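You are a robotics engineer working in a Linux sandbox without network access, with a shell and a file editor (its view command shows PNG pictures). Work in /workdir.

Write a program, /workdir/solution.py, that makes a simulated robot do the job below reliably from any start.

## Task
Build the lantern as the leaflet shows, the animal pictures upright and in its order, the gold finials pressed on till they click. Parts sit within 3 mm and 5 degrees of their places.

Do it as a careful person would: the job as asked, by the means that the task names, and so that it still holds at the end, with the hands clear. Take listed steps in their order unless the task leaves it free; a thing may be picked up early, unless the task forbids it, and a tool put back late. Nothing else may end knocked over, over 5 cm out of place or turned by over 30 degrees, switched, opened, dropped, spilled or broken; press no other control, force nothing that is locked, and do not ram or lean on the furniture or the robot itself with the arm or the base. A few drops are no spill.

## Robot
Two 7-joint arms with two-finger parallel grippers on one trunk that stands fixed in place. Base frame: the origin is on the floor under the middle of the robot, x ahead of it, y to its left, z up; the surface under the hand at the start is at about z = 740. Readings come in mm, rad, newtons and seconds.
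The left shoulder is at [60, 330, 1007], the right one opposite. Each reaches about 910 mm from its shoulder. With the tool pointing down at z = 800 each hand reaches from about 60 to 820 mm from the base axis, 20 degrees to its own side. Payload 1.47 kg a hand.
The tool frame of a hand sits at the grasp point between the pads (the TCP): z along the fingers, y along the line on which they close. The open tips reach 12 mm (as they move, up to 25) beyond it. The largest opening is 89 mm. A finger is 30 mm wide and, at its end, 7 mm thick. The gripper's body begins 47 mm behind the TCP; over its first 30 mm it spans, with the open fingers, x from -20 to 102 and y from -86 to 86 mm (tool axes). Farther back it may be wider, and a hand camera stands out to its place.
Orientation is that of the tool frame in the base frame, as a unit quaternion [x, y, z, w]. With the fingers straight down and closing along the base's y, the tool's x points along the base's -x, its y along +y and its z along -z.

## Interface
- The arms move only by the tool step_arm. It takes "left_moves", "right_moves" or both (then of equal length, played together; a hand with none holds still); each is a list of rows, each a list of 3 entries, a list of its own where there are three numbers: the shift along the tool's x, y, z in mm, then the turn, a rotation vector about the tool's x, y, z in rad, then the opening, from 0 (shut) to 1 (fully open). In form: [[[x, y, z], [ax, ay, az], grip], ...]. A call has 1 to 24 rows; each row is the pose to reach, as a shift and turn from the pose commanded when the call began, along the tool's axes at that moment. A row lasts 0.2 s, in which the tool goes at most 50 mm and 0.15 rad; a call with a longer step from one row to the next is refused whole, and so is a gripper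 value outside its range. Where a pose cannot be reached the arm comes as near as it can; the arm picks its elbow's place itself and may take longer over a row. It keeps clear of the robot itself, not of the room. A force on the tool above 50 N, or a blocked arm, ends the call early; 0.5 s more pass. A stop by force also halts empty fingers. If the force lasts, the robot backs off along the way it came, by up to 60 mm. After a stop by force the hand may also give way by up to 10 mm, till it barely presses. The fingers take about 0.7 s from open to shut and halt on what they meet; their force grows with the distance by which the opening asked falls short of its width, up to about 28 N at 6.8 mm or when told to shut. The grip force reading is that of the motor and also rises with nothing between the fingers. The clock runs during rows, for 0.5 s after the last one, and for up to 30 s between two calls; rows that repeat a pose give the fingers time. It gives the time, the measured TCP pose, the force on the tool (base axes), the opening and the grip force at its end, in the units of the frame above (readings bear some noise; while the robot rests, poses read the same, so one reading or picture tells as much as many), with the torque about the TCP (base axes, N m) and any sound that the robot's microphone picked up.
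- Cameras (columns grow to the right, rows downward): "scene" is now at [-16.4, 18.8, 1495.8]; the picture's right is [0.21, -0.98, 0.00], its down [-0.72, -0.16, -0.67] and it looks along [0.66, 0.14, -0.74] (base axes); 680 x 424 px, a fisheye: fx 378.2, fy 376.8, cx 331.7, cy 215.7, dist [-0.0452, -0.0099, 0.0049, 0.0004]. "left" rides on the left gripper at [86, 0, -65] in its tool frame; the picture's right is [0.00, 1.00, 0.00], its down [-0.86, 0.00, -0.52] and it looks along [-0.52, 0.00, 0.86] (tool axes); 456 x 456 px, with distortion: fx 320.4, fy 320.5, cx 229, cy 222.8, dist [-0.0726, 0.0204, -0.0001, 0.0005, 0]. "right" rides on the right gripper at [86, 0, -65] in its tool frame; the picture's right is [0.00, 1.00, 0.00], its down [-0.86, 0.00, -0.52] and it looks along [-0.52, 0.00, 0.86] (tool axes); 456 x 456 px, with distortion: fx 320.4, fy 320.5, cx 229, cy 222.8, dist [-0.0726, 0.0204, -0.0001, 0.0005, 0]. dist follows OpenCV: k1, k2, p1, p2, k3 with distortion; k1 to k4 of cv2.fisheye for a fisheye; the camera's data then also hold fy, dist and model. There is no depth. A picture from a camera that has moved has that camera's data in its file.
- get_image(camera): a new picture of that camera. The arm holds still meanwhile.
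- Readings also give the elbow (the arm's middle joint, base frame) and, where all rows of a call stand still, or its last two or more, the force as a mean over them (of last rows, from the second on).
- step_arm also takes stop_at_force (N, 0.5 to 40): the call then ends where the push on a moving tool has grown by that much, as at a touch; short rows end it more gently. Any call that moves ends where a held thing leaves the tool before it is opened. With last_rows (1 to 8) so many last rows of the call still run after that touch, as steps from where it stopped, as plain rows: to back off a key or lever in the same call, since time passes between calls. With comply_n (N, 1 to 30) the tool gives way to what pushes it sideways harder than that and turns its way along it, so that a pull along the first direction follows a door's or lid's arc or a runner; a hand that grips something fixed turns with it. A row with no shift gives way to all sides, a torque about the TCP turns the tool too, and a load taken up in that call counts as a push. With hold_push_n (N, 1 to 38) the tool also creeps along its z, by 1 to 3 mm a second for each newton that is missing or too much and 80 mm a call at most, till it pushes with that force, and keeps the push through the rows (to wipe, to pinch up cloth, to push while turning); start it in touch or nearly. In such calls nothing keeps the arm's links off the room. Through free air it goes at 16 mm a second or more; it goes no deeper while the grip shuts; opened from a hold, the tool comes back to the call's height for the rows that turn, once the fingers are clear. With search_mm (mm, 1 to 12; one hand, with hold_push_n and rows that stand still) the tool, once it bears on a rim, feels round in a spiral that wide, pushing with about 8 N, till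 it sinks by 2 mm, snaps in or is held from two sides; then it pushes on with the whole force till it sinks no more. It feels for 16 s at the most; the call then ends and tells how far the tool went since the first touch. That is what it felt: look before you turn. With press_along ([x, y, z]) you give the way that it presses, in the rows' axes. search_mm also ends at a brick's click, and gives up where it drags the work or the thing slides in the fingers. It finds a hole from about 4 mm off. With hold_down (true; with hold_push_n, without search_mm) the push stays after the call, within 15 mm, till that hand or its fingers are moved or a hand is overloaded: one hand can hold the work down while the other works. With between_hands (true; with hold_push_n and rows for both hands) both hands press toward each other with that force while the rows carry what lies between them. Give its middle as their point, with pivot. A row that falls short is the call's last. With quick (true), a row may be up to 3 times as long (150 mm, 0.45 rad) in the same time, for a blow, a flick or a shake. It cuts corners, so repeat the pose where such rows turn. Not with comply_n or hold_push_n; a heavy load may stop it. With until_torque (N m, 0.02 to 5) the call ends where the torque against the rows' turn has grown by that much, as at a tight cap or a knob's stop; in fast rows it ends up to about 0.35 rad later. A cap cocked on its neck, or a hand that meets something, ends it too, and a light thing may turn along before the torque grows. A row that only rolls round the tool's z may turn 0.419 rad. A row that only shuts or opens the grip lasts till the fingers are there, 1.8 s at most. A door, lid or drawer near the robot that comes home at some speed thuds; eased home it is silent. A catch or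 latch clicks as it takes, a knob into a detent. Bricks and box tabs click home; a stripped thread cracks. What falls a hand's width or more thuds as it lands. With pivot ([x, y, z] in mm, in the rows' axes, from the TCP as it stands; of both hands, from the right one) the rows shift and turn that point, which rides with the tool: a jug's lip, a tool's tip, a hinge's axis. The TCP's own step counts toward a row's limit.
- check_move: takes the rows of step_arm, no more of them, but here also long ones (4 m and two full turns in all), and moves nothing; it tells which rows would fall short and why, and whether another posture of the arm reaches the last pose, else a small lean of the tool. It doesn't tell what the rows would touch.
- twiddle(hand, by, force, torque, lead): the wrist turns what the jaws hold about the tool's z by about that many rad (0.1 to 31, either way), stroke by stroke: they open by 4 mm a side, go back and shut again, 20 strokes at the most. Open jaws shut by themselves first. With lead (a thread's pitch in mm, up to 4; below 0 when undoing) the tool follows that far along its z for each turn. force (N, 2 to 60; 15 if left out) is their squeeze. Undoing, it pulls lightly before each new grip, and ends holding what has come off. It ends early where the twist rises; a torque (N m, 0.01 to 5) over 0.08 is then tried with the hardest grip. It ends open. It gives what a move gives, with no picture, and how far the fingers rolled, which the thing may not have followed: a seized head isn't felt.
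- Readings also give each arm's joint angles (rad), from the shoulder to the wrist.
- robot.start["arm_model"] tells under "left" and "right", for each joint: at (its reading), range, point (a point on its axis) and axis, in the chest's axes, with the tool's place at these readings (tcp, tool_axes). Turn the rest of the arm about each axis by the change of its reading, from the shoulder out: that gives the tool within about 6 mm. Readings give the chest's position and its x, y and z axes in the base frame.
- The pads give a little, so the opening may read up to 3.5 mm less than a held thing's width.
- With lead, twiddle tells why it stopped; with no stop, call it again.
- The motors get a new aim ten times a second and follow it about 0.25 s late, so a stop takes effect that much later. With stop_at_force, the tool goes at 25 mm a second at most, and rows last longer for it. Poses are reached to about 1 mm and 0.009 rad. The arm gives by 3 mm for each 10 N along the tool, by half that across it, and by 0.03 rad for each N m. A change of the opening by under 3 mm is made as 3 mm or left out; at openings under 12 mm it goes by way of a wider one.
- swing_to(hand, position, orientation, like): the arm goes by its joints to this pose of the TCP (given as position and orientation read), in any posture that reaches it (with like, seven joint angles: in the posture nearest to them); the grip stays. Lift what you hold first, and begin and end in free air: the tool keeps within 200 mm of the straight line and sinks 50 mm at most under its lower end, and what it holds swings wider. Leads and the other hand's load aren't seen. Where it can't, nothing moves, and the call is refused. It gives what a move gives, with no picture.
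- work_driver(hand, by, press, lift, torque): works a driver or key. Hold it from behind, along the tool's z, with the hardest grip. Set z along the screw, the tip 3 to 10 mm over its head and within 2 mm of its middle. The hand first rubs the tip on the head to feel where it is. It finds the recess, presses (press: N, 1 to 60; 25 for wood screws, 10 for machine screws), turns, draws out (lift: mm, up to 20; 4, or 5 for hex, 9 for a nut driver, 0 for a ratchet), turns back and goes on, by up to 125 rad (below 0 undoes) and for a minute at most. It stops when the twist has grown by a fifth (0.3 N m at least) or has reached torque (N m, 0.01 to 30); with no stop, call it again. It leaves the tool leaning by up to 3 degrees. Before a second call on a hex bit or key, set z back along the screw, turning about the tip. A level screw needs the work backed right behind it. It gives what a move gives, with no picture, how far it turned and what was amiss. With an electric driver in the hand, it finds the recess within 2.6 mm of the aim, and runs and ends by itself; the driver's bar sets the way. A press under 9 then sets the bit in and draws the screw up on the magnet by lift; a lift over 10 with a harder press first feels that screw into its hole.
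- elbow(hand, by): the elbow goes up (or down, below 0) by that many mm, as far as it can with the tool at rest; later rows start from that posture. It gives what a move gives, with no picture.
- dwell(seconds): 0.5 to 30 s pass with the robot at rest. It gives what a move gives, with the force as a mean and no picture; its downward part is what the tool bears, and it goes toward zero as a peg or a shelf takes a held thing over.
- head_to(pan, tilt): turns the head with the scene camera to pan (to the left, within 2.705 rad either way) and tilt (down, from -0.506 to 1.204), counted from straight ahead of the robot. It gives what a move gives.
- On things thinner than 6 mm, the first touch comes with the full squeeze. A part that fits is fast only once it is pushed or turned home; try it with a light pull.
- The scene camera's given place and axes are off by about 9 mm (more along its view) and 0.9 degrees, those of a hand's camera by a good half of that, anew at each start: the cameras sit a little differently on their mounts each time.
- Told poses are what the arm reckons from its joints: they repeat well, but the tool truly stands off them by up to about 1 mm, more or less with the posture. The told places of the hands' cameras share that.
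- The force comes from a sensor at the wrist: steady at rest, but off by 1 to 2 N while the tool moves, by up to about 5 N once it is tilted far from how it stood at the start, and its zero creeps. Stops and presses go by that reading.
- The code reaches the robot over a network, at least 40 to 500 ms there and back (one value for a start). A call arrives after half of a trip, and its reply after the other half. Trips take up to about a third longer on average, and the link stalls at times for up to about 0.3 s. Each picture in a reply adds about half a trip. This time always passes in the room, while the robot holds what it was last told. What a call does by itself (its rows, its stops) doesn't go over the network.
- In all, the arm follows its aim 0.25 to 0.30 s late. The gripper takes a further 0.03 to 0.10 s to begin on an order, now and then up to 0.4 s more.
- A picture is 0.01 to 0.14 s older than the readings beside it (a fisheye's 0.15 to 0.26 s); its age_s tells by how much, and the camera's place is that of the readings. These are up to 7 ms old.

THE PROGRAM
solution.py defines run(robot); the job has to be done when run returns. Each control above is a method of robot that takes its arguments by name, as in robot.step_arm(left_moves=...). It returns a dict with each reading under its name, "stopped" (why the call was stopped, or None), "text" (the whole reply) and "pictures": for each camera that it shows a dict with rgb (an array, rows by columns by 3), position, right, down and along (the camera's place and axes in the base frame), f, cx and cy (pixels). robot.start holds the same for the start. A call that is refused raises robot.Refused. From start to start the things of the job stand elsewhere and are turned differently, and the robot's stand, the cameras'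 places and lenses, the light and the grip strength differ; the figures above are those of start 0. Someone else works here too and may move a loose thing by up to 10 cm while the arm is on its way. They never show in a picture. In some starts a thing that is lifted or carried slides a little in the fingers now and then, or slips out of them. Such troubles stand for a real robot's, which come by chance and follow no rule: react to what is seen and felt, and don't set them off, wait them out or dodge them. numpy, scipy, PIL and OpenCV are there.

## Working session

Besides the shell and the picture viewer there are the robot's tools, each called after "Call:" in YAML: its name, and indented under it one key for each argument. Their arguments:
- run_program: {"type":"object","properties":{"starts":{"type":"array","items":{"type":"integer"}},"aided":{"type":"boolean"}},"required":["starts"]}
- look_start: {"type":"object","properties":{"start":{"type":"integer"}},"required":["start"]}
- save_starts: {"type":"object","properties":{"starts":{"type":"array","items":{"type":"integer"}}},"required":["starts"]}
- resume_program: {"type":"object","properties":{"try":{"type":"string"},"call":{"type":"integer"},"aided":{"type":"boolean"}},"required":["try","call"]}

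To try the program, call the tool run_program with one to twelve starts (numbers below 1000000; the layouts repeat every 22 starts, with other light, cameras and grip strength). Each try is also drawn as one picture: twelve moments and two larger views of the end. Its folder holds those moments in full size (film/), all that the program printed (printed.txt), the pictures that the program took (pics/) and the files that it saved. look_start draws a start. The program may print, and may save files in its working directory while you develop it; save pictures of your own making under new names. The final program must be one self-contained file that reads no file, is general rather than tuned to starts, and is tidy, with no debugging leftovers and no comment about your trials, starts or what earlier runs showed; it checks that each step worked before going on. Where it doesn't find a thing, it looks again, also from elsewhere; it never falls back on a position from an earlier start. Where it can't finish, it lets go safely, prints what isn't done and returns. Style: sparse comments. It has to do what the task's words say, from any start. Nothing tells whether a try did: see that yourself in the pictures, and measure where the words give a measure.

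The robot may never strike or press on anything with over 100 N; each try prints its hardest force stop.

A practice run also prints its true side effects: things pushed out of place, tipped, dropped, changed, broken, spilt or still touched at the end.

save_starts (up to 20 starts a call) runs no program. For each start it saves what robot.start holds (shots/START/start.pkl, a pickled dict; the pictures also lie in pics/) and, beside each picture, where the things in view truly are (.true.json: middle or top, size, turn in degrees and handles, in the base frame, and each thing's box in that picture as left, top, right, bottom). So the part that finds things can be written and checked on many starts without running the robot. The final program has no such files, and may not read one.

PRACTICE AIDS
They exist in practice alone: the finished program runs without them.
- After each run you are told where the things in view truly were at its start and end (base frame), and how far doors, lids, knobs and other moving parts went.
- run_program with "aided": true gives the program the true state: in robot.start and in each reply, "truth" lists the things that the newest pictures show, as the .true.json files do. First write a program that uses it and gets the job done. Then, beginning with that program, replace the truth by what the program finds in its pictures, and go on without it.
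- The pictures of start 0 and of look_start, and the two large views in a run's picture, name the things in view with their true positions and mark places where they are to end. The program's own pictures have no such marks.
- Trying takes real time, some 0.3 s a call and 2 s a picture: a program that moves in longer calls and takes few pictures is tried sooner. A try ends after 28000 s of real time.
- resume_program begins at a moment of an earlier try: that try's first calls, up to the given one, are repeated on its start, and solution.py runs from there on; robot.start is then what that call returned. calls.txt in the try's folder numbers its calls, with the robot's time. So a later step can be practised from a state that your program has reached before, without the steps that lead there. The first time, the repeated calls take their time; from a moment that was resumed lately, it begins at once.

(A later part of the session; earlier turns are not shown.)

```bash
cd /workdir/stage && cat e_world.py f_plan.py
```

```text
# ---------------------------------------------------------------- what stands where

class Thing:
    def __init__(self, shape, T, strayed):
        self.shape, self.T, self.home, self.strayed = shape, T, T, strayed
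        self.failed = []

    @property
    def middle(self):
        return apply(self.T, self.shape.middle)


def distinct(shape, found):
    """Of the (score, pose) pairs, the best at each place."""
    kept = []
    for score, T in sorted(found, key=lambda f: -f[0]):
        if all(norm(apply(T, shape.middle) - apply(other, shape.middle)) > 20 for _, other in kept):
            kept.append((score, T))
    return kept


class World:
    def __init__(self):
        self.things = []
        self.low, self.high = vec(150, -700), vec(1150, 900)

    def add(self, shape, T, strayed=False):
        self.things.append(Thing(shape, T, strayed))
        return self.things[-1]

    def others(self, *without):
        return [(t.shape, t.T) for t in self.things if t not in without]

    def groups(self, *without):
        return [(shape.blocks, T) for shape, T in self.others(*without)]

    def on_table(self, points, margin=0.0):
        return ((points[:, :2] > self.low + margin) & (points[:, :2] < self.high - margin)).all(1)

    def find_table(self, view):
        grid = np.stack(np.meshgrid(np.arange(100, 1300, 4.0), np.arange(-900, 1100, 4.0), [TABLE]), -1)[:, :, 0]
        uv = np.float32(view.project(grid).reshape(grid.shape[:2] + (2,)))
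        tones = cv2.blur(cv2.remap(view.tones, uv, None, cv2.INTER_LINEAR, borderValue=(1, 1, 1)), (3, 3))
        wood = (np.abs(tones[..., 0] + tones[..., 1]) < 0.19) & (tones[..., 2] > -0.7)
        _, labels = cv2.connectedComponents(cv2.morphologyEx(np.uint8(wood), cv2.MORPH_OPEN, np.ones((7, 7))))
        top = labels == 1 + np.argmax(np.bincount(labels.ravel(), minlength=2)[1:])
        x, y = (np.ma.array(grid[..., k], mask=~top) for k in (0, 1))
        self.low = vec(np.percentile(x.min(1).compressed(), 35), np.percentile(y.min(0).compressed(), 30))
        self.high = vec(np.percentile(x.max(1).compressed(), 90), np.percentile(y.max(0).compressed(), 70))

    def fit(self, views, shape, starts, frame, sigma, reach, without=(), close=False):
        """The best fit, and its pose, from starts that may be off by sigma along and about the axes of a frame."""
        views = [v for v in views if v.inside(v.project(apply(starts[0], shape.middle)), -60)[0]] or views
        sights = [Sight(v, shape, self.others(*without), close) for v in views]
        found = []
        for start in starts:
            def moved(x):
                return frame @ nudge(x) @ inv(frame) @ start

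            fit = Fit(sights, lambda x: [inv(v.T) @ moved(x) for v in views], sigma, reach)
            found.append((fit, moved(fit.x)))
        return max(found, key=lambda f: f[0].score)

    def slide(self, views, shape, T, reach, without=()):
        """Fit a thing's place and turn on its level."""
        return self.fit(views, shape, [T], pose(apply(T, shape.middle)), (10, 10, 0, 0, 0, 0.2), reach, without)

    def find(self, views, shape, rests, count=1, near=None, leads=None):
        """(score, pose) for up to `count` things of that shape which aren't known yet, the clearest first."""
        groups = self.groups()
        taken = Boxes(groups)

        def allowed(points):
            free = self.on_table(points)
            for base in (t for t in self.things if t.shape is BASE):
                free &= np.abs(apply(inv(base.T), points)[:, :2]).max(1) > 78
            return free & (near is None or np.hypot(*(points - near[0]).T[:2]) < near[1])

        searches = [Search(view, shape, rests, groups) for view in views]
        hints = []
        for search in searches[:leads]:
            for _, T in distinct(shape, search.candidates(allowed))[:count + 5]:
                contrast, share = np.array([s.correlate(T, 3)[:2] for s in searches]).T
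                hints.append((contrast @ share / (share.sum() + 0.1), T))
        rated = []
        for contrast, T in distinct(shape, hints)[:count + 4]:
            fit, T = self.slide(views, shape, T, 6 * max(s.shrink for s in searches))
            middle = apply(T, [shape.middle])
            if contrast > 0.1 and allowed(middle)[0] and taken.gaps(middle).min() > 6:
                rated.append((contrast * fit.score, T))
        return [found for found in distinct(shape, rated)[:count] if found[0] > 0.05]

    def find_strays(self, views, kind, count, near=None):
        """Add up to `count` parts, however they have come to rest."""
        found = [f for rests in kind.rests for f in self.find(views, kind.shape, rests, count, near)]
        found = [T for score, T in distinct(kind.shape, found)[:count] if not near or score > 0.1]
        # Only its flame tells which way round a lying candle is.
        if kind.shape is CANDLE and found and tilt_of(found[0]) > 1:
            found = [max((found[0], end_for_end(found[0], CANDLE.middle)),
                         key=lambda T: sum(view.shade('gold', apply(T, FLAME)) for view in views))]
        return [self.add(kind.shape, T, True) for T in found]

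    def survey(self, views):
        """Add what stands around the base, the large things first so that they explain their pictures."""
        def place(shape, rests, count=1, leads=None):
            return [self.add(shape, T) for _, T in self.find(views, shape, rests, count, leads=leads)]

        place(LEAFLET, [level((0, 0, TABLE), rad(a)) @ turn(rad(31) * EY) for a in range(-15, 16, 5)], leads=1)
        for shape in (CARTON, PAD):
            place(shape, standing(0, np.pi, 12), leads=1)
        for _, T in self.find(views, POST_ROW, standing(9, np.pi, 24), leads=4):
            self.add(RACK, shift(z=TABLE - T[2, 3]) @ T)
            for k in (-1.5, -0.5, 0.5, 1.5):
                self.add(POST, T @ shift(k * POST_SPACING))
        panes = [pane for name in ('dog', 'bear', 'cat', 'rabbit') for pane in place(PANES[name], standing(6, np.pi, 12))]
        for a, b in combinations(panes, 2):
            if abs(norm(a.middle - b.middle) - PANE_SPACING) < 15:
                self.add(STAND, level(np.r_[(a.middle + b.middle)[:2] / 2, TABLE], heading(a.middle - b.middle)))
        for frame in place(FRAME, standing(16, np.pi / 2, 6)):
            self.add(REST, shift(z=TABLE - frame.T[2, 3]) @ frame.T)
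        for name, count in (('roof', 1), ('candle', 1), ('rail', 4), ('finial', 4)):
            place(KINDS[name].shape, KINDS[name].rests[0], count)


# ---------------------------------------------------------------- planning

HOVER = 75.0
LOOK = 25.0


class Hold:
    """An arm with one grip on a part that is, or counts as being, at the pose T."""

    def __init__(self, cost, arm, grip, T):
        self.cost, self.arm, self.grip, self.T = cost, arm, grip, T

    @property
    def tool(self):
        return self.T @ self.grip


class Room:
    """What the arms have to keep clear of just now, and the ways that this leaves them."""

    def __init__(self, world, arms, groups):
        # A wall runs past the table's right edge, and past the elbow where that stands over its shoulder.
        side = min(world.low[1] - 35, arms[1].chain.shoulder[1] - 135)
        wall = block((-500, 1500), (side - 200, side), (0, 2500))
        self.world, self.arms, self.groups = world, arms, groups
        self.boxes = Boxes(groups + [([wall], np.eye(4))])

    def gaps(self, arm, q, points, radii, enough):
        """Distances of the points on the hand, and of the arm, from the things; and of all from the table."""
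        T, joints, _ = arm.chain.forward(q)
        points = apply(T, points)
        limbs = np.array([joints[3], (joints[3] + joints[4]) / 2, joints[4], joints[6]])
        thick = vec(122, 90, 70, 55)
        return (np.r_[self.boxes.gaps(points, radii, enough), self.boxes.gaps(limbs, thick, enough)],
                min((points[:, 2] - radii).min(), (limbs[:, 2] - thick).min()) - TABLE)

    def stance(self, arm, T, gap, rise):
        """The cost of coming down to the tool pose T from `rise` above it."""
        points, radii = hand_points(gap, 6)
        if (apply(T, points)[:, 2] - radii).min() < TABLE + 0.7:
            return np.inf
        q, cost = arm.chain.posture(raised(T, rise)), 0.0
        for height in (rise, rise / 2, 15, 0):
            q = None if q is None else arm.chain.solve(raised(T, height), q)
            if q is None or abs(q[6]) > arm.chain.high[6] - 0.1:
                return np.inf
            gaps = self.gaps(arm, q, points, radii, 12)[0]
            if gaps.min() < 0.3:
                return np.inf
            cost = max(cost, (above(10 - gaps) ** 2).sum() / 25 + 6 * above(0.85 - q[3]))
        return cost

    def hold(self, kind, arm, grip, T, rise=None):
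        """The best way to take a part at T or, coming from `rise` above, to put it there."""
        gap, best = kind.release if rise else kind.opening, Hold(np.inf, arm, grip, T)
        for (cost, askew), S in product(kind.askew[:1] if rise else kind.askew, kind.turns):
            if cost < best.cost:
                there = T @ askew @ S
                lift = TABLE + 1.2 - apply(there @ grip, hand_points(gap, 6)[0])[:, 2].min()
                there = raised(there, lift) if 0 < lift < (2 if rise else 6 * bool(cost)) else there
                cost += self.stance(arm, there @ grip, gap, rise or HOVER)
                best = Hold(cost, arm, grip, there) if cost < best.cost else best
        return best

    def holds(self, kind, T, rise=None, failed=()):
        """All the workable holds at T, the cheapest first."""
        found = []
        for (cost, grip), arm in product(kind.grips, self.arms):
            found.append(self.hold(kind, arm, grip, T, rise))
            found[-1].cost += cost / 2 + sum(0.7 + 2 * (h.grip is grip) for h in failed if h.arm is arm)
        return sorted((h for h in found if h.cost < np.inf), key=lambda h: h.cost)

    def match(self, kind, holds, T, rise=None, bound=np.inf):
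        """The cheapest of the holds that also works at T: the cost of both, that hold and the one at T."""
        best = bound, None, None
        for hold in holds:
            if hold.cost < best[0]:
                other = self.hold(kind, hold.arm, hold.grip, T, rise)
                if hold.cost + other.cost < best[0]:
                    best = hold.cost + other.cost, hold, other
        return best

    def spots(self, kind):
        """Poses in which a part can be set down on the table for a while, those between the arms first."""
        grid = np.array([(x, y, TABLE + 10) for x in np.arange(90, 400, 50) + self.world.low[0]
                         for y in np.arange(self.world.low[1] + 200, self.world.high[1] - 200, 50)])
        grid = grid[self.boxes.distances(grid).min(0) > norm(kind.shape.points.max(0)[:2]) + 45]
        grid = grid[np.argsort(np.hypot(grid[:, 0] - 400, grid[:, 1]))[:12]]
        return [[shift(x, y) @ rest for rest in kind.rests[0]] for x, y, _ in grid]

    def relay(self, kind, takes, puts):
        """The cost and the four holds for going by way of the table."""
        best = np.inf, None
        for n, poses in enumerate(self.spots(kind)):
            if best[0] < takes[0].cost + puts[0].cost + 2 + 2 * n:
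                break
            for T in poses:
                second, put, again = self.match(kind, puts[:4], T, None, best[0] - takes[0].cost)
                if put:
                    first, take, down = self.match(kind, takes[:4], T, HOVER, best[0] - second)
                    best = (first + second, [take, down, again, put]) if take else best
        return best

    def passing(self, kind, giver, receiver):
        """The two holds for passing a part from one hand's grip to the other's."""
        yaw = np.pi / 2 * np.sign(giver.arm.chain.shoulder[1]) - heading(apply(giver.grip, -200 * EZ))
        options = []
        for x in (400, 460):
            T = level((x, 0, TABLE + 180), yaw)
            give = Hold(self.stance(giver.arm, T @ giver.grip, kind.opening, 20), giver.arm, giver.grip, T)
            beside = Room(self.world, self.arms, self.groups + [(hand_blocks(kind.release), give.tool)])
            options.append([give, beside.hold(kind, receiver.arm, receiver.grip, T)])
        return min(options, key=lambda pair: pair[0].cost + pair[1].cost)

    def handover(self, kind, takes, puts):
        """The cost and the holds for passing a pane, taken by its end, to the other hand and maybe back."""
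        best = np.inf, None
        for take, put in product(takes, puts):
            if take.cost + put.cost < best[0] and take.grip[0, 3] > 25:
                helper = [Hold(0.0, arm, END_GRIP, None) for arm in self.arms if arm not in (take.arm, put.arm)]
                hands = [take, *helper, put]
                holds = [take, *(h for a, b in zip(hands, hands[1:]) for h in self.passing(kind, a, b)), put]
                cost = sum(h.cost for h in holds) + 4 * len(helper)
                best = (cost, holds) if cost < best[0] else best
        return best

    def vantage(self, arm, point, distance, lean=0.0, side=0.0, spin=0.0):
        """A tool pose from which the camera looks at the point; `side` and `spin` count from straight outward."""
        out = point - arm.chain.shoulder
        side += heading(out)
        for back, more in sorted(product((0, 12, 25, 40), range(-120, 121, 30)), key=lambda c: c[0] + abs(c[1]) / 2):
            R = rot(lean * cross(EZ, vec(np.cos(side), np.sin(side), 0)) + rad(back) * unit(cross(out, EZ)))
            camera = pose(point, R) @ from_above((0, 0, 0), heading(out) + spin + rad(more)) @ turn(np.pi / 2 * EZ)
            T = camera @ shift(z=-distance) @ inv(MOUNT)
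            q = arm.chain.posture(T)
            if q is not None and q[3] > 0.75 and self.gaps(arm, q, *hand_points(89, 20), 40)[0].min() > 20:
                return T
        return None

    def lifts(self, arm, T, q):
        """Straight ways up from T, or back along the tool: for each its end and the postures on it."""
        inward = unit((arm.chain.shoulder - pos(T)) * (1, 1, 0))
        found = [(T, [q])]
        for height in (60, 130, 200):
            for way in (EZ, EZ + 0.3 * inward, EZ + 0.6 * inward, EZ - T[:3, 2]):
                top, postures = shift(*(height / way[2] * way)) @ T, [q]
                for S in between(T, top, 20) if arm.chain.posture(top) is not None else ():
                    postures.append(None if postures[-1] is None else arm.chain.solve(S, postures[-1]))
                if len(postures) > 1 and postures[-1] is not None:
                    found.append((top, postures))
        return found

    def route(self, arm, goal, load):
        """A way to the goal: the pose to rise to, the postures to swing through and the pose to sink from."""
        points, radii = hand_points(round(arm.opening), 20)
        points, radii = np.vstack([points, load]), np.r_[radii, np.zeros(len(load))]

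        def clearance(postures):
            return min(min(gaps.min(), table) for gaps, table in (self.gaps(arm, q, points, radii, 30) for q in postures))

        def ends(T, q):
            """The roomiest lift to each height, and how much tighter it is than T itself."""
            here, best = min(clearance([q]), 10), {}
            for top, postures in self.lifts(arm, T, q):
                height, room = round(top[2, 3] - T[2, 3]), clearance(postures)
                if room > min(here, 2) - 1 and above(here - room) < best.get(height, (np.inf,))[0] - 1:
                    best[height] = above(here - room), top, postures[-1]
            return here, best

        last = arm.chain.posture(goal)
        if last is None:
            raise Trouble('out of reach for the %s arm' % arm.name)
        (start, ups), (end, downs) = ends(arm.aim, arm.q), ends(goal, last)
        hubs = [arm.chain.posture(from_above(arm.chain.shoulder + (ahead, -inward * arm.chain.shoulder[1], 130), 0))
                for ahead, inward in ((370, 0.3), (470, 0))]
        best = -np.inf, None
        for hub, (up, down) in product([None] + hubs, sorted(product(ups, downs), key=sum)):
            (loss, A, first), (more, B, _) = ups[up], downs[down]
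            postures = [first, arm.chain.posture(B)]
            if hub is not None:
                postures.insert(1, np.r_[hub[:6], (first[6] + postures[1][6]) / 2])
            room = clearance(np.vstack([np.linspace(a, b, 2 + int(np.abs(a - b).max() / 0.05))
                                        for a, b in zip(postures, postures[1:])]))
            if room > min(start, end, 7) - 1 and room - 2 * max(loss, more) > best[0] + 1:
                best = room - 2 * max(loss, more), (A, postures, B)
            if best[0] > 20:
                break
        if best[1] is None:
            raise Trouble('no free way for the %s arm' % arm.name)
        return best[1]


def plan(world, arms, kind, parts, places):
    """Which of the parts to bring to one of the places, and the holds on its way: two for each carry."""
    rooms = {part: Room(world, arms, world.groups(part)) for part in parts}
    takes = ({arm.part: [Hold(0.0, arm, arm.grip, arm.part.T)] for arm in arms if arm.part} or
             {part: rooms[part].holds(kind, part.T, failed=part.failed) for part in parts})
    parts = sorted((p for p in takes if takes[p]), key=lambda p: takes[p][0].cost)
    best, rise = (np.inf, None), max(kind.entry + LOOK, HOVER)
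    for part, T in product(parts, places):
        cost, take, put = rooms[part].match(kind, takes[part], T, rise, best[0])
        best = (cost, (part, [take, put])) if take else best
    if best[0] > (30 if kind.shape in (POST, FRAME) else 7):
        for part, T in product(parts, places):
            puts = rooms[part].holds(kind, T, rise)
            by_way = rooms[part].handover if kind.thin else rooms[part].relay
            cost, holds = by_way(kind, takes[part], puts) if puts else (np.inf, None)
            if holds:
                best = min(best, (cost + 4, (part, holds)), key=lambda option: option[0])
                break
    if best[1] is None:
        raise Trouble('no grip reaches it')
    return best[1]
```

```bash
cd /workdir/stage && sed -n 1,300p g_job.py
```

```text
# ---------------------------------------------------------------- looking and getting about

PARKS = {'left': from_above((260, 540, 1100), rad(45)), 'right': from_above((400, -330, 1100), 0)}
OVERVIEW = {'left': ((-200, 450), (60, 420), (100, 90), (-200, 70)), 'right': ((-190, -350), (70, -330))}
WRIST = block(55, 55, (-330, -190))


class Worker:
    def __init__(self, robot):
        self.bot, self.world = Bot(robot), World()
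        self.cameras = {name: Camera() for name in ('scene', 'left', 'right')}
        self.unexplored = [([block(2000, 2000, (0, 170))], shift(z=TABLE))]
        self.base, self.built = None, {}

    def look(self, arm=None):
        """A view from an arm's camera or, without one, from the head."""
        name = arm.name if arm else 'scene'
        self.bot.call('dwell', seconds=0.5)
        picture = self.bot.call('get_image', camera=name)['pictures'][name]
        axes = np.column_stack([picture[key] for key in ('right', 'down', 'along')])
        told = arm.at @ MOUNT if arm else pose(picture['position'], rot(rotvec(axes)))
        hands = [(finger_blocks(a.gap + 2.8 * bool(a.part)) + BODY * (a is not arm), a.at) for a in self.bot.arms]
        return View(picture, told, self.cameras[name], hands)

    def room(self, arm, *without):
        other = self.bot.other(arm)
        return Room(self.world, self.bot.arms, self.world.groups(arm.part, *without) + self.unexplored +
                    [(hand_blocks(other.gap) + [WRIST], other.at)])

    def go(self, arm, goal):
        distance, bend = apart(arm.aim, goal)
        if distance > 10 or bend > 0.06:
            load = apply(arm.part.T, skin(arm.part.shape.blocks, 12)) if arm.part else np.zeros((0, 3))
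            A, postures, B = self.room(arm).route(arm, goal, apply(inv(arm.at), np.vstack([load, load - 18 * EZ])))
            if A is not arm.aim:
                arm.move(A, within=5)
            steps = [q for a, b in zip(postures, postures[1:])
                     for q in np.linspace(a, b, 2 + int(np.abs(a - b)[:6].max() / 0.9))[1:]]
            for q in steps[:-1]:
                arm.swing(arm.chain.forward(q)[0], q)
            arm.swing(B, steps[-1])
        if apart(arm.aim, goal)[0] > 2:
            arm.move(goal)

    def park(self, arm):
        self.go(arm, PARKS[arm.name])

    def travel(self, arm, goal):
        other = self.bot.other(arm)
        if not other.part:
            self.park(other)
        self.go(arm, goal)

    def views_of(self, arm, *aims):
        """Views from those of the vantages that the arm can get to."""
        views = []
        for aim in aims:
            T = self.room(arm).vantage(arm, *aim)
            try:
                if T is not None:
                    self.travel(arm, T)
                    views.append(self.look(arm))
            except Lost:
                raise
            except Trouble as trouble:
                print('skipped a view:', trouble)
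        return views

    def overview(self, arm):
        middle = (self.world.low + self.world.high) / 2
        return self.views_of(arm, *[(np.r_[middle + spot, TABLE], 450) for spot in OVERVIEW[arm.name]])

    def scene(self):
        for arm in self.bot.arms:
            self.park(arm)
        return self.look()

    def calibrate(self, arm, views):
        """Find how the camera sits on the hand, from the open fingertips and from the base seen from all round."""
        middle, ring = pos(self.base.T) + DECK * EZ, rad(vec(0, 72, 144, -144, -72))
        views = views + self.views_of(arm, *[(middle + 45 * vec(np.sin(a), np.cos(a), 0), 320, rad(20), a, spin)
                                             for a, spin in zip(ring, rad(vec(0, 70, 130, -130, -70)))])
        camera, sigma = self.cameras[arm.name], (5, 5, 8, 0.008, 0.008, 0.008)
        tips = [Sight(view, OPEN_TIPS) for view in views[-4:]]
        for sight in tips:
            sight.screens = Boxes([(KNUCKLES, sight.view.told @ inv(MOUNT))])

        def mounted(x):
            camera.fix = nudge(x)
            return [inv(MOUNT @ camera.fix)] * len(tips)

        first = max((Fit(tips, mounted, sigma, reach, vec(0, 0, z)) for z, reach in product((-8, 0, 8), (15, 30))),
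                    key=lambda fit: fit.score).x
        mounted(first)
        views = [v for v in views if v.inside(v.project(middle), 20)[0]]
        starts = [shift(x, y) @ self.base.T for x, y in product((-30, 0, 30), repeat=2)]
        B = self.world.fit(views, BASE, starts, pose(middle), (10, 10, 0, 0, 0, 0.2), 22, [self.base])[1]

        def poses(x):
            base, offsets = B @ level(x[6:9], x[9]), x[10:].reshape(-1, 3)
            return mounted(x) + [inv(shift(*off) @ view.T) @ base for view, off in zip(views, offsets)]

        for reach in (15, 7, 5):
            fit = Fit(tips + [Sight(view, BASE) for view in views], poses,
                      sigma + (3, 3, 0.6, 0.01) + (0.35,) * 3 * len(views), reach, first)
            first = fit.x
        if len(views) < 3 or fit.score < 0.7:
            raise Trouble('the %s camera does not show the base clearly' % arm.name)
        camera.fix, self.base.T = nudge(fit.x[:6]), B @ level((fit.x[6], fit.x[7], 0), fit.x[9])

    def find_base(self, views):
        for view in views:
            for score, T in self.world.find([view], BASE, standing(0, np.pi / 2, 6)):
                if score > 0.2:
                    return level(pos(T), wrap(yaw_of(T), np.pi / 2))
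        raise Trouble('the base is not to be seen')

    def survey(self):
        self.bot.call('head_to', pan=0.15, tilt=0.85)
        self.world.find_table(self.look())
        views = [self.scene()]
        self.world.find_table(views[0])
        self.world.things, self.base = [], None
        for arm in self.bot.arms:
            arm.jaws(FULL_GAP)
            own = self.overview(arm)
            views += own
            self.base = self.base or self.world.add(BASE, self.find_base(views))
            self.calibrate(arm, own)
        head = views[0]
        head.camera.fix = nudge(Fit([Sight(head, BASE)], lambda x: [inv(head.told @ nudge(x)) @ self.base.T],
                                    (5, 5, 8, 0.012, 0.012, 0.012), 22).x)
        self.world.find_table(head)
        self.world.survey(views)
        self.built, self.unexplored = {self.base: np.eye(4)}, []

    def loose(self, kind):
        return [t for t in self.world.things if t.shape is kind.shape and t not in self.built]

    def free_arm(self, point):
        arm = min((a for a in self.bot.arms if not a.part), key=lambda a: norm(point - a.chain.shoulder))
        arm.jaws(FULL_GAP)
        return arm

    def views_around(self, point):
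        point = np.r_[point[:2], TABLE]
        return self.views_of(self.free_arm(point), (point, 420), (point, 420, rad(20), np.pi / 2))

    def sweep(self):
        """Look all over the table for the parts that aren't known."""
        views = [self.scene()]
        for arm in self.bot.arms:
            if not arm.part:
                arm.jaws(FULL_GAP)
                views += self.overview(arm)
        for kind in KINDS.values():
            missing = len(kind.places) - sum(t.shape is kind.shape for t in self.world.things)
            if missing > 0:
                self.world.find_strays(views, kind, missing)

    def seek(self, kind, part):
        """Look for a part that went astray: first around where it was, then all over the table."""
        self.world.things.remove(part)
        views = self.views_around(part.middle)
        found = views and self.world.find_strays(views, kind, 1, (part.middle, 160))
        if not found:
            self.sweep()
        elif norm(found[0].middle - part.middle) < 20:
            found[0].failed = part.failed

    def fit_lantern(self, views, B, reach):
        """Fit the base and the posts, or the frame once that is on; gives the fit and the pose of the base."""
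        top = [t for t in self.built if t.shape is FRAME]
        self.shift_lantern(B)
        pairs = list(product(views, top or [t for t in self.built if t.shape in (BASE, POST)]))
        fit = Fit([Sight(view, t.shape, self.world.others(t), bool(top)) for view, t in pairs],
                  lambda x: [inv(view.T) @ B @ level(x[:3], x[3]) @ self.built[t] for view, t in pairs],
                  (3, 3, 0.5, 0.015), reach)
        return fit, B @ level(fit.x[:3], fit.x[3])

    def seek_lantern(self):
        views, things = self.views_around(pos(self.base.T)), self.world.things
        mark = next((t for t in self.built if t.shape is FRAME), self.base)
        self.world.things = [t for t in things if t not in self.built]
        try:
            found = self.world.find(views, mark.shape, standing(self.built[mark][2, 3], np.pi / 2, 6), 1, (mark.middle, 130))
        finally:
            self.world.things = things
        starts = [self.base.T] + [level((*pos(T)[:2], TABLE), wrap(yaw_of(T), np.pi / 2)) for _, T in found]
        self.shift_lantern(max((self.fit_lantern(views, B, 15) for B in starts), key=lambda f: f[0].score)[1])

    def shift_lantern(self, B):
        for thing, place in self.built.items():
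            thing.T = raised(B, TABLE - B[2, 3]) @ place

    def sharpen(self, views, part, T):
        """Of the level poses around T, the one at which most of the part's edges show."""
        sights = [Sight(view, part.shape, self.world.others(part), True) for view in views]
        shifts = apply(turn(yaw_of(views[-1].T) * EZ), np.mgrid[-4:4.1:0.4, -8:8.1:0.4, :1].reshape(3, -1).T)
        middle = pose(apply(T, part.shape.middle))
        turned = [middle @ turn(rad(a) * EZ) @ inv(middle) @ T for a in (0, -2, 2)]
        shown = np.array([sum(sight.evidence(S, shifts) for sight in sights) for S in turned])
        a, k = np.unravel_index(np.argmax(shown), shown.shape)
        return shift(*shifts[k]) @ turned[a]

    def refine(self, views, part, starts, frame, sigma, reach=22):
        """A rough fit and then a close one; gives how well the part shows, and its pose."""
        rough, T = self.world.fit(views, part.shape, starts, frame, sigma, reach, [part])
        fit, T = self.world.fit(views, part.shape, [self.sharpen(views, part, T)], frame, np.array(sigma) / 3, 3,
                                [part], True)
        return fit.score * (fit.count >= 20 and rough.score > 0.25), T

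    def locate(self, kind, part, views):
        """Measure a loose part, or one in the other hand, from close by."""
        T, middle = part.T, pose(part.middle)
        if any(arm.part is part for arm in self.bot.arms):
            sigma = (2, 1.5, 3, 0.01, 0.06 if kind.thin or kind.shape is CANDLE else 0.01, 0.015)
            score, T = max((self.refine(views, part, [raised(T, -z) for z in np.arange(0, 15, step)],
                                        T @ shift(*kind.shape.middle), sigma, reach)
                            for step, reach in ((7, 22), (4, 10))), key=lambda found: found[0])
        else:
            if kind.thin:
                score, T = self.refine(views, part, [T], T, (3, 4, 0.2, 0.06, 0, 0.1))
                T = level(pos(T), yaw_of(T))
            else:
                other_way = [end_for_end(T, kind.shape.middle)] * int(T[2, 0] > 0.7 and kind.shape is not CANDLE)
                score, T = self.refine(views, part, [T] + other_way, middle, (6, 6, 0.2, 0, 0, 0.15))
            if part.strayed:
                better, leaning = self.refine(views, part, [T], middle, (8, 8, 8, 0.12, 0.12, 0.15))
                if better > score + 0.18 and apply(leaning, kind.shape.points)[:, 2].min() > TABLE - 3:
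                    score, T = better, leaning
        if score < (0.52 if kind.thin else 0.4):
            raise Lost(part)
        return T

    def has_slid(self, arm, height, ledge):
        """Whether a held part that bears at that height has slid down in the fingers and is in, not on the ledge."""
        part, ahead = arm.part, unit(cross(arm.at[:3, 1], EZ))
        sight = Sight(self.look(arm), part.shape, self.world.others(part), True)
        along, down = np.mgrid[-2.5:2.6:0.25, -2:2.1:0.25].reshape(2, -1, 1)
        inside, caught = (sight.evidence(part.T, along * ahead - (down + slide) * EZ, 0).max()
                          for slide in (height, above(height - ledge - 1)))
        return inside > 1.1 * caught

    def measure_lantern(self, view):
        """The pose of the base as this view and its arm have it."""
        fit, B = self.fit_lantern([view], self.base.T, 10)
        if fit.score < 0.35:
            raise Lost(self.base)
        ahead = unit(view.T[:3, 2] * (1, 1, 0))
        depth = (pos(B) - pos(self.base.T)) @ ahead
        # A low camera tells the frame's distance poorly.
        if any(t.shape is FRAME for t in self.built) and view.T[2, 2] > -0.7 and abs(depth) < 3.5:
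            B = shift(*(-depth * ahead)) @ B
        self.shift_lantern(B)
        return B

    def shows(self, part, view):
        """Whether the view shows a built-in part at its place."""
        middle = shift(*part.shape.middle)
        goal = self.measure_lantern(view) @ self.built[part]
        fit, T = self.world.fit([view], part.shape, [goal], goal @ middle, (1, 1, 1, 0.015, 0.015, 0.02), 5, [part], True)
        distance, bend = apart(T @ middle, goal @ middle)
        return fit.score > 0.5 and distance < 2.5 and bend < 0.06


# ---------------------------------------------------------------- building

# A thin edge or a point gets a few mm in between the shut fingertips; if they sink lower than this, nothing is there.
MISSING = -6.5


class Guess:
    """Where an opening may truly lie, counted from its measured place, after the tries that missed it."""

    spots = np.mgrid[-5:5.1:0.25, -5:5.1:0.25].reshape(2, -1).T

    def __init__(self):
        self.chance = (1 + self.spots ** 2 @ (0.14, 0.22)) ** -3

    def fits(self, offsets, play=1.0):
        return np.exp(-(((self.spots - offsets[..., None, :]) / play) ** 4).sum(-1))

    def best(self):
        return self.spots[np.argmax(self.fits(self.spots) @ self.chance)]

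    def missed(self, offset, end):
        """`end` is 1 or -1 where the part bore on that end of its x axis, else 0."""
        self.chance *= 1 - 0.9 * self.fits(offset)
        if end:
            self.chance *= np.where(end * (offset - self.spots)[:, 0] > 0.6, 1, 0.1)

    def met_chamfer(self, offset, met):
        near = self.fits(offset, 2.5)
        self.chance *= 0.15 + (near if met else 1 - near)


class Builder(Worker):
```

```bash
cd /workdir/stage && sed -n 301,600p g_job.py; cat x_dev.py exp5.py
```

```text
    def take(self, kind, part, hold, planned):
        """Take the part, which the hold expects to be at the pose `planned`."""
        arm, giver, relative = hold.arm, self.bot.other(hold.arm), inv(planned) @ hold.T
        part.failed.append(hold)
        hover, views = raised(part.T @ relative @ hold.grip, HOVER), []
        inward = np.sign(hover[:3, 1] @ (arm.chain.shoulder - pos(hover)))
        # One view from above shows neither the face of a pane nor how a stray part leans.
        for aside in (45 * inward, 0) if kind.thin or part.strayed else (0,):
            self.travel(arm, hover @ shift(y=aside))
            arm.jaws(kind.opening)
            views.append(self.look(arm))
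        T = self.locate(kind, part, views)
        distance, bend = apart(part.T @ relative @ hold.grip, T @ relative @ hold.grip)
        tool = T @ relative @ hold.grip
        if giver.part is not part:
            part.T = part.home = T
            if distance > 15 or bend > 0.25 or self.room(arm, part).stance(arm, tool, kind.opening, HOVER) == np.inf:
                raise Trouble('it lies otherwise than it seemed')
        arm.move(raised(tool, HOVER - 12), step=6)
        if arm.feel(tool, 5, 5):
            arm.withdraw(60 * EZ)
            raise Trouble('the fingers met something on their way down')
        arm.jaws(0)
        wedged = tilt_of(relative) > 0.1 and 1.5 < arm.gap - kind.width < 8
        if abs(arm.gap - kind.width) > 1.5 + kind.width / 15 and not wedged:
            arm.jaws(kind.opening)
            arm.withdraw(HOVER * EZ)
            raise Trouble('the fingers missed it')
        if giver.part is part:
            giver.let_go(kind.opening)
            giver.withdraw(-HOVER * giver.at[:3, 2])
        gripped = T if wedged else T @ relative
        gripped = raised(gripped, (apply(T, kind.shape.middle) - apply(gripped, kind.shape.middle))[2])
        off = inv(tool) @ arm.at
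        arm.part, arm.width, part.failed, part.strayed = part, arm.gap, [], False
        arm.grip = inv(gripped) @ tool @ pose(pos(off) * (1, 0, 1), rot(rotvec(off[:3, :3]) * EY))
        arm.withdraw(HOVER * EZ)
        if wedged:
            self.put_aside(kind, arm, self.room(arm).spots(kind))
            raise Trouble('it had to be fetched out to get a straight grip')

    def lower(self, arm, goal, height, force):
        """Bring the held part down on its goal from a height till it bears; gives how far above the goal it is."""
        tool = goal @ arm.grip
        start = raised(arm.at, above(tool[2, 3] + height + 9 - arm.at[2, 3]))
        arm.send([start] + between(start, raised(tool, height + 9), 8) + [raised(tool, height + h) for h in (7, 5)])
        arm.feel(raised(tool, -10), force, 2.5 if height > 70 else 1.3)
        return arm.part.T[2, 3] - goal[2, 3]

    def bearing_end(self, arm):
        """Lean a little on a part that has caught: 1 or -1 for the end of its x axis that bears, else 0."""
        force, moment = arm.force, arm.moment
        arm.feel(raised(arm.aim, -4), 15, 2)
        push = max(arm.force[2] - force[2], 2)
        point = pos(arm.at) + 1000 * cross(EZ, arm.moment - moment) / push
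        end = apply(inv(arm.part.T), point)[0]
        return np.sign(end) * (abs(end) > 20)

    def feel_in(self, kind, arm, goal, ledge, push):
        """Lower the held part to its goal, trying around it while it catches on the ledge; gives its height."""
        guess, height, looked, flat = Guess(), arm.part.T[2, 3] - goal[2, 3] - 9, np.inf, kind.entry
        for _ in range(20):
            offset = guess.best()
            height = self.lower(arm, goal @ shift(*offset), height, push)
            if kind.shape is POST and height > 0.6 * ledge:
                flat = max(flat, height)
                guess.met_chamfer(offset, height < flat - 0.7)
                if height < flat - 0.7:
                    arm.feel(raised(arm.at, -height - 10), 8, 1.3)
                    height = arm.part.T[2, 3] - goal[2, 3]
            if height < 0.6 * ledge:
                return height
            if height < kind.may_slide and abs(height - looked) > 3:
                if self.has_slid(arm, height, ledge):
                    return height
                looked = height
            guess.missed(offset, self.bearing_end(arm) if kind.shape is RAIL else 0)
        arm.withdraw(LOOK * EZ)
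        raise Trouble('it does not go in')

    def set_down(self, kind, arm, T):
        part = arm.part
        self.travel(arm, raised(T, 45) @ arm.grip)
        self.feel_in(kind, arm, T, 14, 3.5)
        arm.let_go(kind.release)
        part.T = T
        arm.withdraw(HOVER * EZ)

    def put_aside(self, kind, arm, spots):
        """Put the held part down on the first of the spots where that works; a spot is a list of poses."""
        room = self.room(arm)
        for poses in spots[:5]:
            hold = min((room.hold(kind, arm, arm.grip, T, HOVER) for T in poses), key=lambda h: h.cost)
            try:
                if hold.cost < 10:
                    return self.set_down(kind, arm, hold.T)
            except Lost:
                raise
            except Trouble as trouble:
                print('putting it down:', trouble)
        raise Trouble('there is no place to put it down')

    def seat(self, kind, arm, place):
        """Feel the held part into its place and let go; tells whether it surely went all the way."""
        part = arm.part
        self.travel(arm, raised(self.base.T @ place, kind.entry + LOOK) @ arm.grip)
        goal = self.measure_lantern(self.look(arm)) @ place
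        try:
            height = self.feel_in(kind, arm, goal, kind.ledge, kind.push)
            if height > 2.5:
                arm.feel(raised(arm.at, -height - 12), 12, 2.5)
                height = part.T[2, 3] - goal[2, 3]
        except Lost:
            print('it slipped out over its place')
            height = np.inf
        arm.let_go(kind.release)
        self.built[part], part.T = place, self.base.T @ place
        arm.withdraw(HOVER * EZ)
        return abs(height) < 2.5

    def press(self, part, near, forces, clicks):
        """Press on a built-in part with the shut fingertips, harder each time, till there is one more click.

        Gives the arm that did it, and how far the part then stands above its place.
        """
        low, high = max(part.shape.blocks, key=lambda b: b[1, 2])
        top = apply(part.T, np.r_[(low + high)[:2] / 2, high[2]])
        room, options = Room(self.world, self.bot.arms, self.world.groups(part)), []
        for arm, spin in product(self.bot.arms, rad(np.arange(0, 360, 30))):
            T = from_above(top, heading(top - arm.chain.shoulder) + spin) @ shift(z=-reach_of_tips(0))
            cost = room.stance(arm, T, 0, 50) + abs(np.sin(spin)) - np.cos(spin) / 4 + 2 * (arm is not near)
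            options.append((cost, arm, T))
        cost, arm, T = min(options, key=lambda option: option[0])
        if cost == np.inf:
            raise Trouble('the fingertips cannot get at it')
        arm.jaws(0)
        self.travel(arm, raised(T, 40))
        height = 25
        for force in (*forces, 0):
            arm.send([raised(arm.at, 3), raised(T, height + 10), raised(T, height + 7), raised(T, height + 5)])
            arm.feel(raised(T, -9), 3, 2.5)
            height = arm.at[2, 3] - T[2, 3]
            if not force or height < MISSING or self.bot.clicks > clicks:
                break
            arm.feel(raised(arm.at, -50), force, 2)
        arm.withdraw(50 * EZ)
        return arm, height

    def secure(self, kind, part, arm, sure, clicks):
        """Check a part that has been let go at its place, and press it home where that is needed."""
        if part not in self.built:
            return
        if kind.shape is FINIAL:
            arm, height = self.press(part, arm, (15, 25, 35, 40), clicks)
        elif self.shows(part, self.look(arm)) and sure:
            return
        else:
            arm, height = self.press(part, arm, (10,), self.bot.clicks)
        if MISSING < height < 3.5:
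            self.measure_lantern(self.look(arm))
            if kind.shape is FINIAL and self.bot.clicks == clicks:
                print('a finial was pressed as hard as can be, but was not heard to click')
            return
        del self.built[part]
        part.T = raised(part.T, height)
        raise Trouble('it stands too high') if height > 0 else Lost(part)

    def vacant(self, kind):
        taken = [place for part, place in self.built.items() if part.shape is kind.shape]
        return [place for place in kind.places if all(apart(place, other)[0] > 10 for other in taken)]

    def stand_up(self, kind, part):
        """Take a part that lies on its side, turn it upright and pass it to the other hand."""
        toppled, room = TOPPLED[kind.shape], Room(self.world, self.bot.arms, self.world.groups(part))
        takes = ([Hold(0.0, arm, arm.grip, part.T) for arm in self.bot.arms if arm.part] or
                 room.holds(toppled, part.T, failed=part.failed))
        best = np.inf, None
        for take, (cost, grip) in product(takes, kind.grips):
            if take.cost + cost < best[0]:
                holds = [take, *room.passing(kind, take, Hold(0.0, self.bot.other(take.arm), grip, None))]
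                best = min(best, (cost + sum(h.cost for h in holds), holds), key=lambda option: option[0])
        if best[1] is None:
            raise Trouble('no grip can stand it up')
        take, give, again = best[1]
        if not take.arm.part:
            self.take(toppled, part, take, part.T)
        self.travel(give.arm, give.T @ give.arm.grip)
        self.take(kind, part, again, give.T)

    def install(self, kind):
        """Bring one part to a vacant place; gives what `secure` needs to know."""
        if not self.loose(kind):
            self.sweep()
        if not self.loose(kind):
            raise Trouble('it is not to be seen')
        holder = next((arm for arm in self.bot.arms if arm.part), None)
        for part in self.loose(kind) if kind.shape in TOPPLED else ():
            if (holder.part is part and holder.grip[2, 2] > -0.6) if holder else tilt_of(part.T) > 1:
                self.stand_up(kind, part)
                break
        B = self.base.T
        part, holds = plan(self.world, self.bot.arms, kind, self.loose(kind), [B @ place for place in self.vacant(kind)])
        if not holds[0].arm.part:
            self.take(kind, part, holds[0], part.T)
        for down, again in zip(holds[1::2], holds[2::2]):
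            if kind.thin:
                self.travel(down.arm, down.T @ down.arm.grip)
            else:
                self.set_down(kind, down.arm, down.T)
            self.take(kind, part, again, down.T)
        arm, clicks = holds[-1].arm, self.bot.clicks
        return part, arm, self.seat(kind, arm, inv(B) @ holds[-1].T), clicks

    def recover(self, kind, trouble, tries):
        holder = next((arm for arm in self.bot.arms if arm.part), None)
        if isinstance(trouble, Lost) and trouble.part is self.base:
            self.seek_lantern()
        elif isinstance(trouble, Lost) and not holder:
            self.seek(kind, trouble.part)
        elif holder and tries % (4 if kind.shape is POST else 2) == 0:
            self.put_aside(kind, holder, [[holder.part.home]] + ([] if kind.thin else self.room(holder).spots(kind)))
        elif not holder and tries % 3 == 0:
            for part in self.loose(kind):
                self.seek(kind, part)

    def persist(self, name, step, *arguments):
        """Carry out a step with a kind of part, putting right what goes wrong."""
        last = None
        for tries in range(10):
            try:
                if last:
                    self.recover(KINDS[name], last, tries)
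                return step(KINDS[name], *arguments)
            except Trouble as trouble:
                print('%s: %s' % (name, trouble))
                last = trouble
        raise last

    def build(self):
        for last in (False, False, True):
            try:
                self.survey()
                break
            except Trouble as trouble:
                print('survey:', trouble)
                if last:
                    raise
        for name, kind in KINDS.items():
            for _ in range(len(kind.places) + 4):
                if self.vacant(kind):
                    self.persist(name, self.secure, *self.persist(name, self.install))
            if self.vacant(kind):
                raise Trouble('the %s does not stay in its place' % name)

    def leave(self):
        """Put down what is still held, take the hands away and tell what isn't done."""
        for arm in sorted(self.bot.arms, key=lambda a: not a.part):
            try:
                if arm.part:
                    kind = next(k for k in KINDS.values() if k.shape is arm.part.shape)
                    self.put_aside(kind, arm, [[arm.part.home]] + self.room(arm).spots(kind))
                self.park(arm)
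            except Trouble as trouble:
                print('%s arm: %s' % (arm.name, trouble))
        undone = ['%d x %s' % (len(self.vacant(kind)), name) for name, kind in KINDS.items() if self.vacant(kind)]
        print('not built in: ' + ', '.join(undone) if undone else 'the lantern is built')


def run(robot):
    builder = Builder(robot)
    try:
        builder.build()
    except Exception as error:
        print('giving up:', error)
    builder.leave()


# ---- development logging
import pickle, time, traceback
np.set_printoptions(precision=1, suppress=True, linewidth=200)
NAMES = {id(k.shape): n for n, k in KINDS.items()}
NAMES.update({id(globals()[n]): n for n in ('BASE', 'LEAFLET', 'CARTON', 'PAD', 'RACK', 'STAND', 'REST', 'POST_ROW')})
DEV = dict(n=0, truth=[], looks=[], t0=time.time(), depth=0, out=None, pics=0)
def P(*a):
    if DEV['out'] is None: DEV['out'] = open('log.txt', 'w')
    _print(*a, file=DEV['out'], flush=True)
import builtins
_print = builtins.print
def print(*a):
    P('!!', *a); _print(*a)
def wrapm(cls, name):
    def deco(f):
        orig = getattr(cls, name)
        setattr(cls, name, lambda *a, **k: f(orig, *a, **k))
    return deco
def err(shape, T):
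    key = NAMES[id(shape)]; m = apply(T, shape.middle)
    c = [t for t in DEV['truth'] if key in t['name'] and 'stand' not in t['name'] and 'rack' not in t['name'] and 'rest' not in t['name']]
    if not c: return ''
    t = min(c, key=lambda t: norm(np.array(t['centre']) - m))
    return 'ERR %s' % (m - t['centre'] + (0, 0, 13 * (key == 'candle')))
class Spy:
    def __init__(s, robot): s.r = robot; s.start = robot.start; s.Refused = robot.Refused
    def __getattr__(s, name):
        def call(**kw):
            DEV['n'] += 1
            try: r = getattr(s.r, name)(**kw)
            except s.Refused as e: P(' REFUSED', name, e); raise
            if name == 'get_image':
                t = r.get('truth'); DEV['truth'] = (t['things'] if isinstance(t, dict) else t) or []; DEV['pic'] = r['pictures'][kw['camera']]
            elif name not in ('dwell', 'head_to') or 'heard' in r['text']:
                h = 'right' if 'right_moves' in kw or kw.get('hand') == 'right' else 'left'
                rows = kw.get(h + '_moves', [])
                extra = ' | '.join(l for l in r['text'].split('\n') if l and not l.startswith(('left', 'right', 'time_s', 'chest', 'head')))[:200]
                st = r['stopped'] or ''
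                P('  ', DEV['n'], name[:5], h[0], len(rows), kw.get('stop_at_force', ''), 't%.0f' % r['time_s'], np.array(r[h + '_position']), 'F', np.array(r[h + '_force']),
                  'g', r[h + '_finger_gap'], 'STOP' if 'force on the tool changed' in st else st, '' if st and 'heard' not in extra else extra)
            return r
        return call
@wrapm(Worker, 'look')
def _(orig, s, arm=None):
    v = orig(s, arm)
    pic = dict(DEV['pic']); pic['rgb'] = cv2.imencode('.png', np.ascontiguousarray(pic['rgb']))[1]
    DEV['looks'].append(dict(n=DEV['n'], cam=arm.name if arm else 'scene', pic=pic, told=v.told, hands=v.hands, camera=dict(v.camera.__dict__), truth=DEV['truth'],
        things=[(NAMES[id(t.shape)], t.T.copy(), s.built.get(t)) for t in s.world.things], table=(s.world.low, s.world.high),
        held=[s.world.things.index(a.part) if a.part else None for a in s.bot.arms], q=[a.q for a in s.bot.arms]))
    P(' look', len(DEV['looks']) - 1, arm.name if arm else 'scene', 'call', DEV['n'])
    return v
@wrapm(World, 'find')
def _(orig, s, views, shape, *a, **k):
    DEV['depth'] += 1; r = orig(s, views, shape, *a, **k); DEV['depth'] -= 1
    P(' find', NAMES[id(shape)], [('%.2f' % sc, *np.round(pos(T)[:2]).astype(int).tolist()) for sc, T in r])
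    return r
@wrapm(World, 'fit')
def _(orig, s, views, shape, starts, *a, **k):
    f, T = orig(s, views, shape, starts, *a, **k)
    if not DEV['depth']:
        import sys
        D = inv(starts[0]) @ T
        P(' FIT', sys._getframe(2).f_code.co_name, NAMES[id(shape)], '%.2f %d' % (f.score, f.count), 'moved', apply(T, shape.middle) - apply(starts[0], shape.middle),
          'deg', np.degrees(rotvec(D[:3, :3])), 'swell %.2f' % f.swell, err(shape, T))
    return f, T
_Fit = Fit
class Fit(_Fit):
    def __init__(s, *a, **k):
        _Fit.__init__(s, *a, **k); DEV['fit'] = s
@wrapm(Worker, 'measure_lantern')
def _(orig, s, view, *a):
    try: return orig(s, view, *a)
    finally:
        f = DEV['fit']; P(' LANTERN %.2f %d' % (f.score, f.count), f.x[:3], '%.2f deg' % np.degrees(f.x[3]), 'swell %.2f' % f.swell, '->', pos(s.base.T)[:2], '%.2f' % np.degrees(yaw_of(s.base.T)))
@wrapm(Worker, 'has_slid')
def _(orig, s, arm, height, ledge):
    DEV['ev'] = []; r = orig(s, arm, height, ledge); P(' SLID', r, np.array(DEV['ev']), err(arm.part.shape, arm.part.T)); return r
@wrapm(Sight, 'evidence')
def _(orig, s, *a):
    r = orig(s, *a); DEV.setdefault('ev', []).append(r.max()); return r
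@wrapm(Worker, 'calibrate')
def _(orig, s, arm, views):
    try: return orig(s, arm, views)
    finally:
        f = DEV['fit']; P(' CAL', arm.name, '%.2f %d' % (f.score, f.count), f.x[:3], np.degrees(f.x[3:6]).round(2).tolist(), 'spread', f.spread[:3].round(2).tolist(), np.degrees(f.spread[3:6]).round(2).tolist(),
          'base', pos(s.base.T)[:2], 'z %.2f yaw %.2f swell %.2f' % (f.x[8], np.degrees(yaw_of(s.base.T)), f.swell))
@wrapm(World, 'find_table')
def _(orig, s, v):
    orig(s, v); P(' table', s.low, s.high)
@wrapm(Builder, 'lower')
def _(orig, s, arm, goal, height, force, *a):
    r = orig(s, arm, goal, height, force, *a); P(' LOWER', NAMES[id(arm.part.shape)], 'from %.0f short %.1f' % (height, r), 'off', pos(arm.part.T)[:2] - pos(goal)[:2]); return r
@wrapm(Builder, 'bearing_end')
def _(orig, s, arm):
    m = arm.moment; r = orig(s, arm); P(' END', r, (arm.moment - m).round(2).tolist()); return r
@wrapm(Guess, 'missed')
def _(orig, s, offset, end):
    orig(s, offset, end); P(' MISSED', offset, 'next', s.best())
@wrapm(Builder, 'press')
def _(orig, s, part, *a):
    c = s.bot.clicks; r = orig(s, part, *a); P(' PRESS', NAMES[id(part.shape)], r[0].name, 'height %.1f clicks' % r[1], s.bot.clicks - c); return r
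@wrapm(Builder, 'shows')
def _(orig, s, part, *a):
    r = orig(s, part, *a)
    if not r: P(' NOT SHOWN')
    return r
_plan = plan
def plan(world, arms, kind, parts, places):
    t = time.time(); part, holds = _plan(world, arms, kind, parts, places)
    P('PLAN', NAMES[id(kind.shape)], pos(part.T)[:2].round(), '->', pos(holds[-1].T)[:2].round(), ['%s%d:%.1f' % (h.arm.name[0], ([g[1] is h.grip for g in kind.grips] + [True]).index(True), h.cost) for h in holds],
      '%.0fs' % (time.time() - t), 'call', DEV['n'], 'real %.0f' % (time.time() - DEV['t0']))
    return part, holds
@wrapm(Builder, 'build')
def _(orig, s):
    try: return orig(s)
    except Trouble: raise
    except Exception: P(traceback.format_exc()); _print('EXCEPTION'); raise
@wrapm(Builder, 'stand_up')
def _(orig, s, kind, part):
    P('!! stand up', NAMES[id(kind.shape)], part.middle); return orig(s, kind, part)
_run = run
def run(robot):
    DEV.update(n=0, truth=[], looks=[], t0=time.time(), depth=0, out=None)
    try: _run(Spy(robot))
    except Exception: P(traceback.format_exc()); _print('EXCEPTION')
    finally:
        P('END real %.0f calls %d' % (time.time() - DEV['t0'], DEV['n'])); pickle.dump(DEV['looks'], open('looks.pkl', 'wb'))


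DROPS = {'candle': [(0, 60, 30)], 'post': [(25, 0, 12), (-20, 10, 12)], 'rail': [(0, 50, 30), (10, -50, 30)]}
ONLY = ('candle', 'post', 'rail')
_seat = Builder.seat
def seat(s, kind, arm, place):
    name = NAMES[id(kind.shape)]
    if DEV['drops'].get(name) and not getattr(arm.part, 'saved', False):
        pitch, roll, up = DEV['drops'][name].pop(0)
        part, room = arm.part, s.room(arm)
        grid = np.array([(x, y, TABLE + 10) for x in range(330, 560, 30) for y in range(0, 500, 30)])
        grid[:, 1] *= 1 if arm.name == 'left' else -0.6
        p = grid[np.argmax(np.minimum(room.boxes.distances(grid).min(0), 170) + DEV['rng'].uniform(0, 25, len(grid)))]
        for k in range(30):
            T = from_above(np.r_[p[:2], TABLE + 200], DEV['rng'].uniform(-3, 3), rad(pitch), rad(roll))
            low = apply(T @ inv(arm.grip), skin(part.shape.blocks, 10))[:, 2].min()
            T = raised(T, TABLE + up - low)
            if room.stance(arm, T, kind.opening + 20, 75) < 3: break
        s.travel(arm, T); arm.let_go(kind.opening + 20); s.bot.call('dwell', seconds=1); arm.withdraw(70 * EZ)
        P('DROPPED', name, part.middle)
        raise Lost(part)
    if name == 'rail' and 'dog' not in KINDS:
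        part = arm.part
        s.put_aside(kind, arm, s.room(arm).spots(kind)); P('RAIL DOWN'); s.look(arm)
        if not DEV['drops']['rail']: raise KeyError('done')
        raise Trouble('again')
    return _seat(s, kind, arm, place)
Builder.seat = seat
_su = Builder.stand_up
def su(s, kind, part):
    P('STAND UP', NAMES[id(kind.shape)], part.middle); _su(s, kind, part); part.saved = True; P('STOOD UP')
Builder.stand_up = su
ALL = dict(KINDS)
def _run(robot):
    DEV['drops'] = {k: list(v) for k, v in DROPS.items()}; DEV['rng'] = np.random.default_rng(int(abs(robot.start['left_position'][0] * 10)))
    KINDS.clear(); KINDS.update(ALL)
    s = Builder(robot); survey = s.survey
    def sv():
        survey()
        for n in ALL:
            if n not in ONLY: del KINDS[n]
    s.survey = sv
    try: s.build()
    except Trouble as t: print('giving up', t)
    except KeyError: pass
    s.leave()
```

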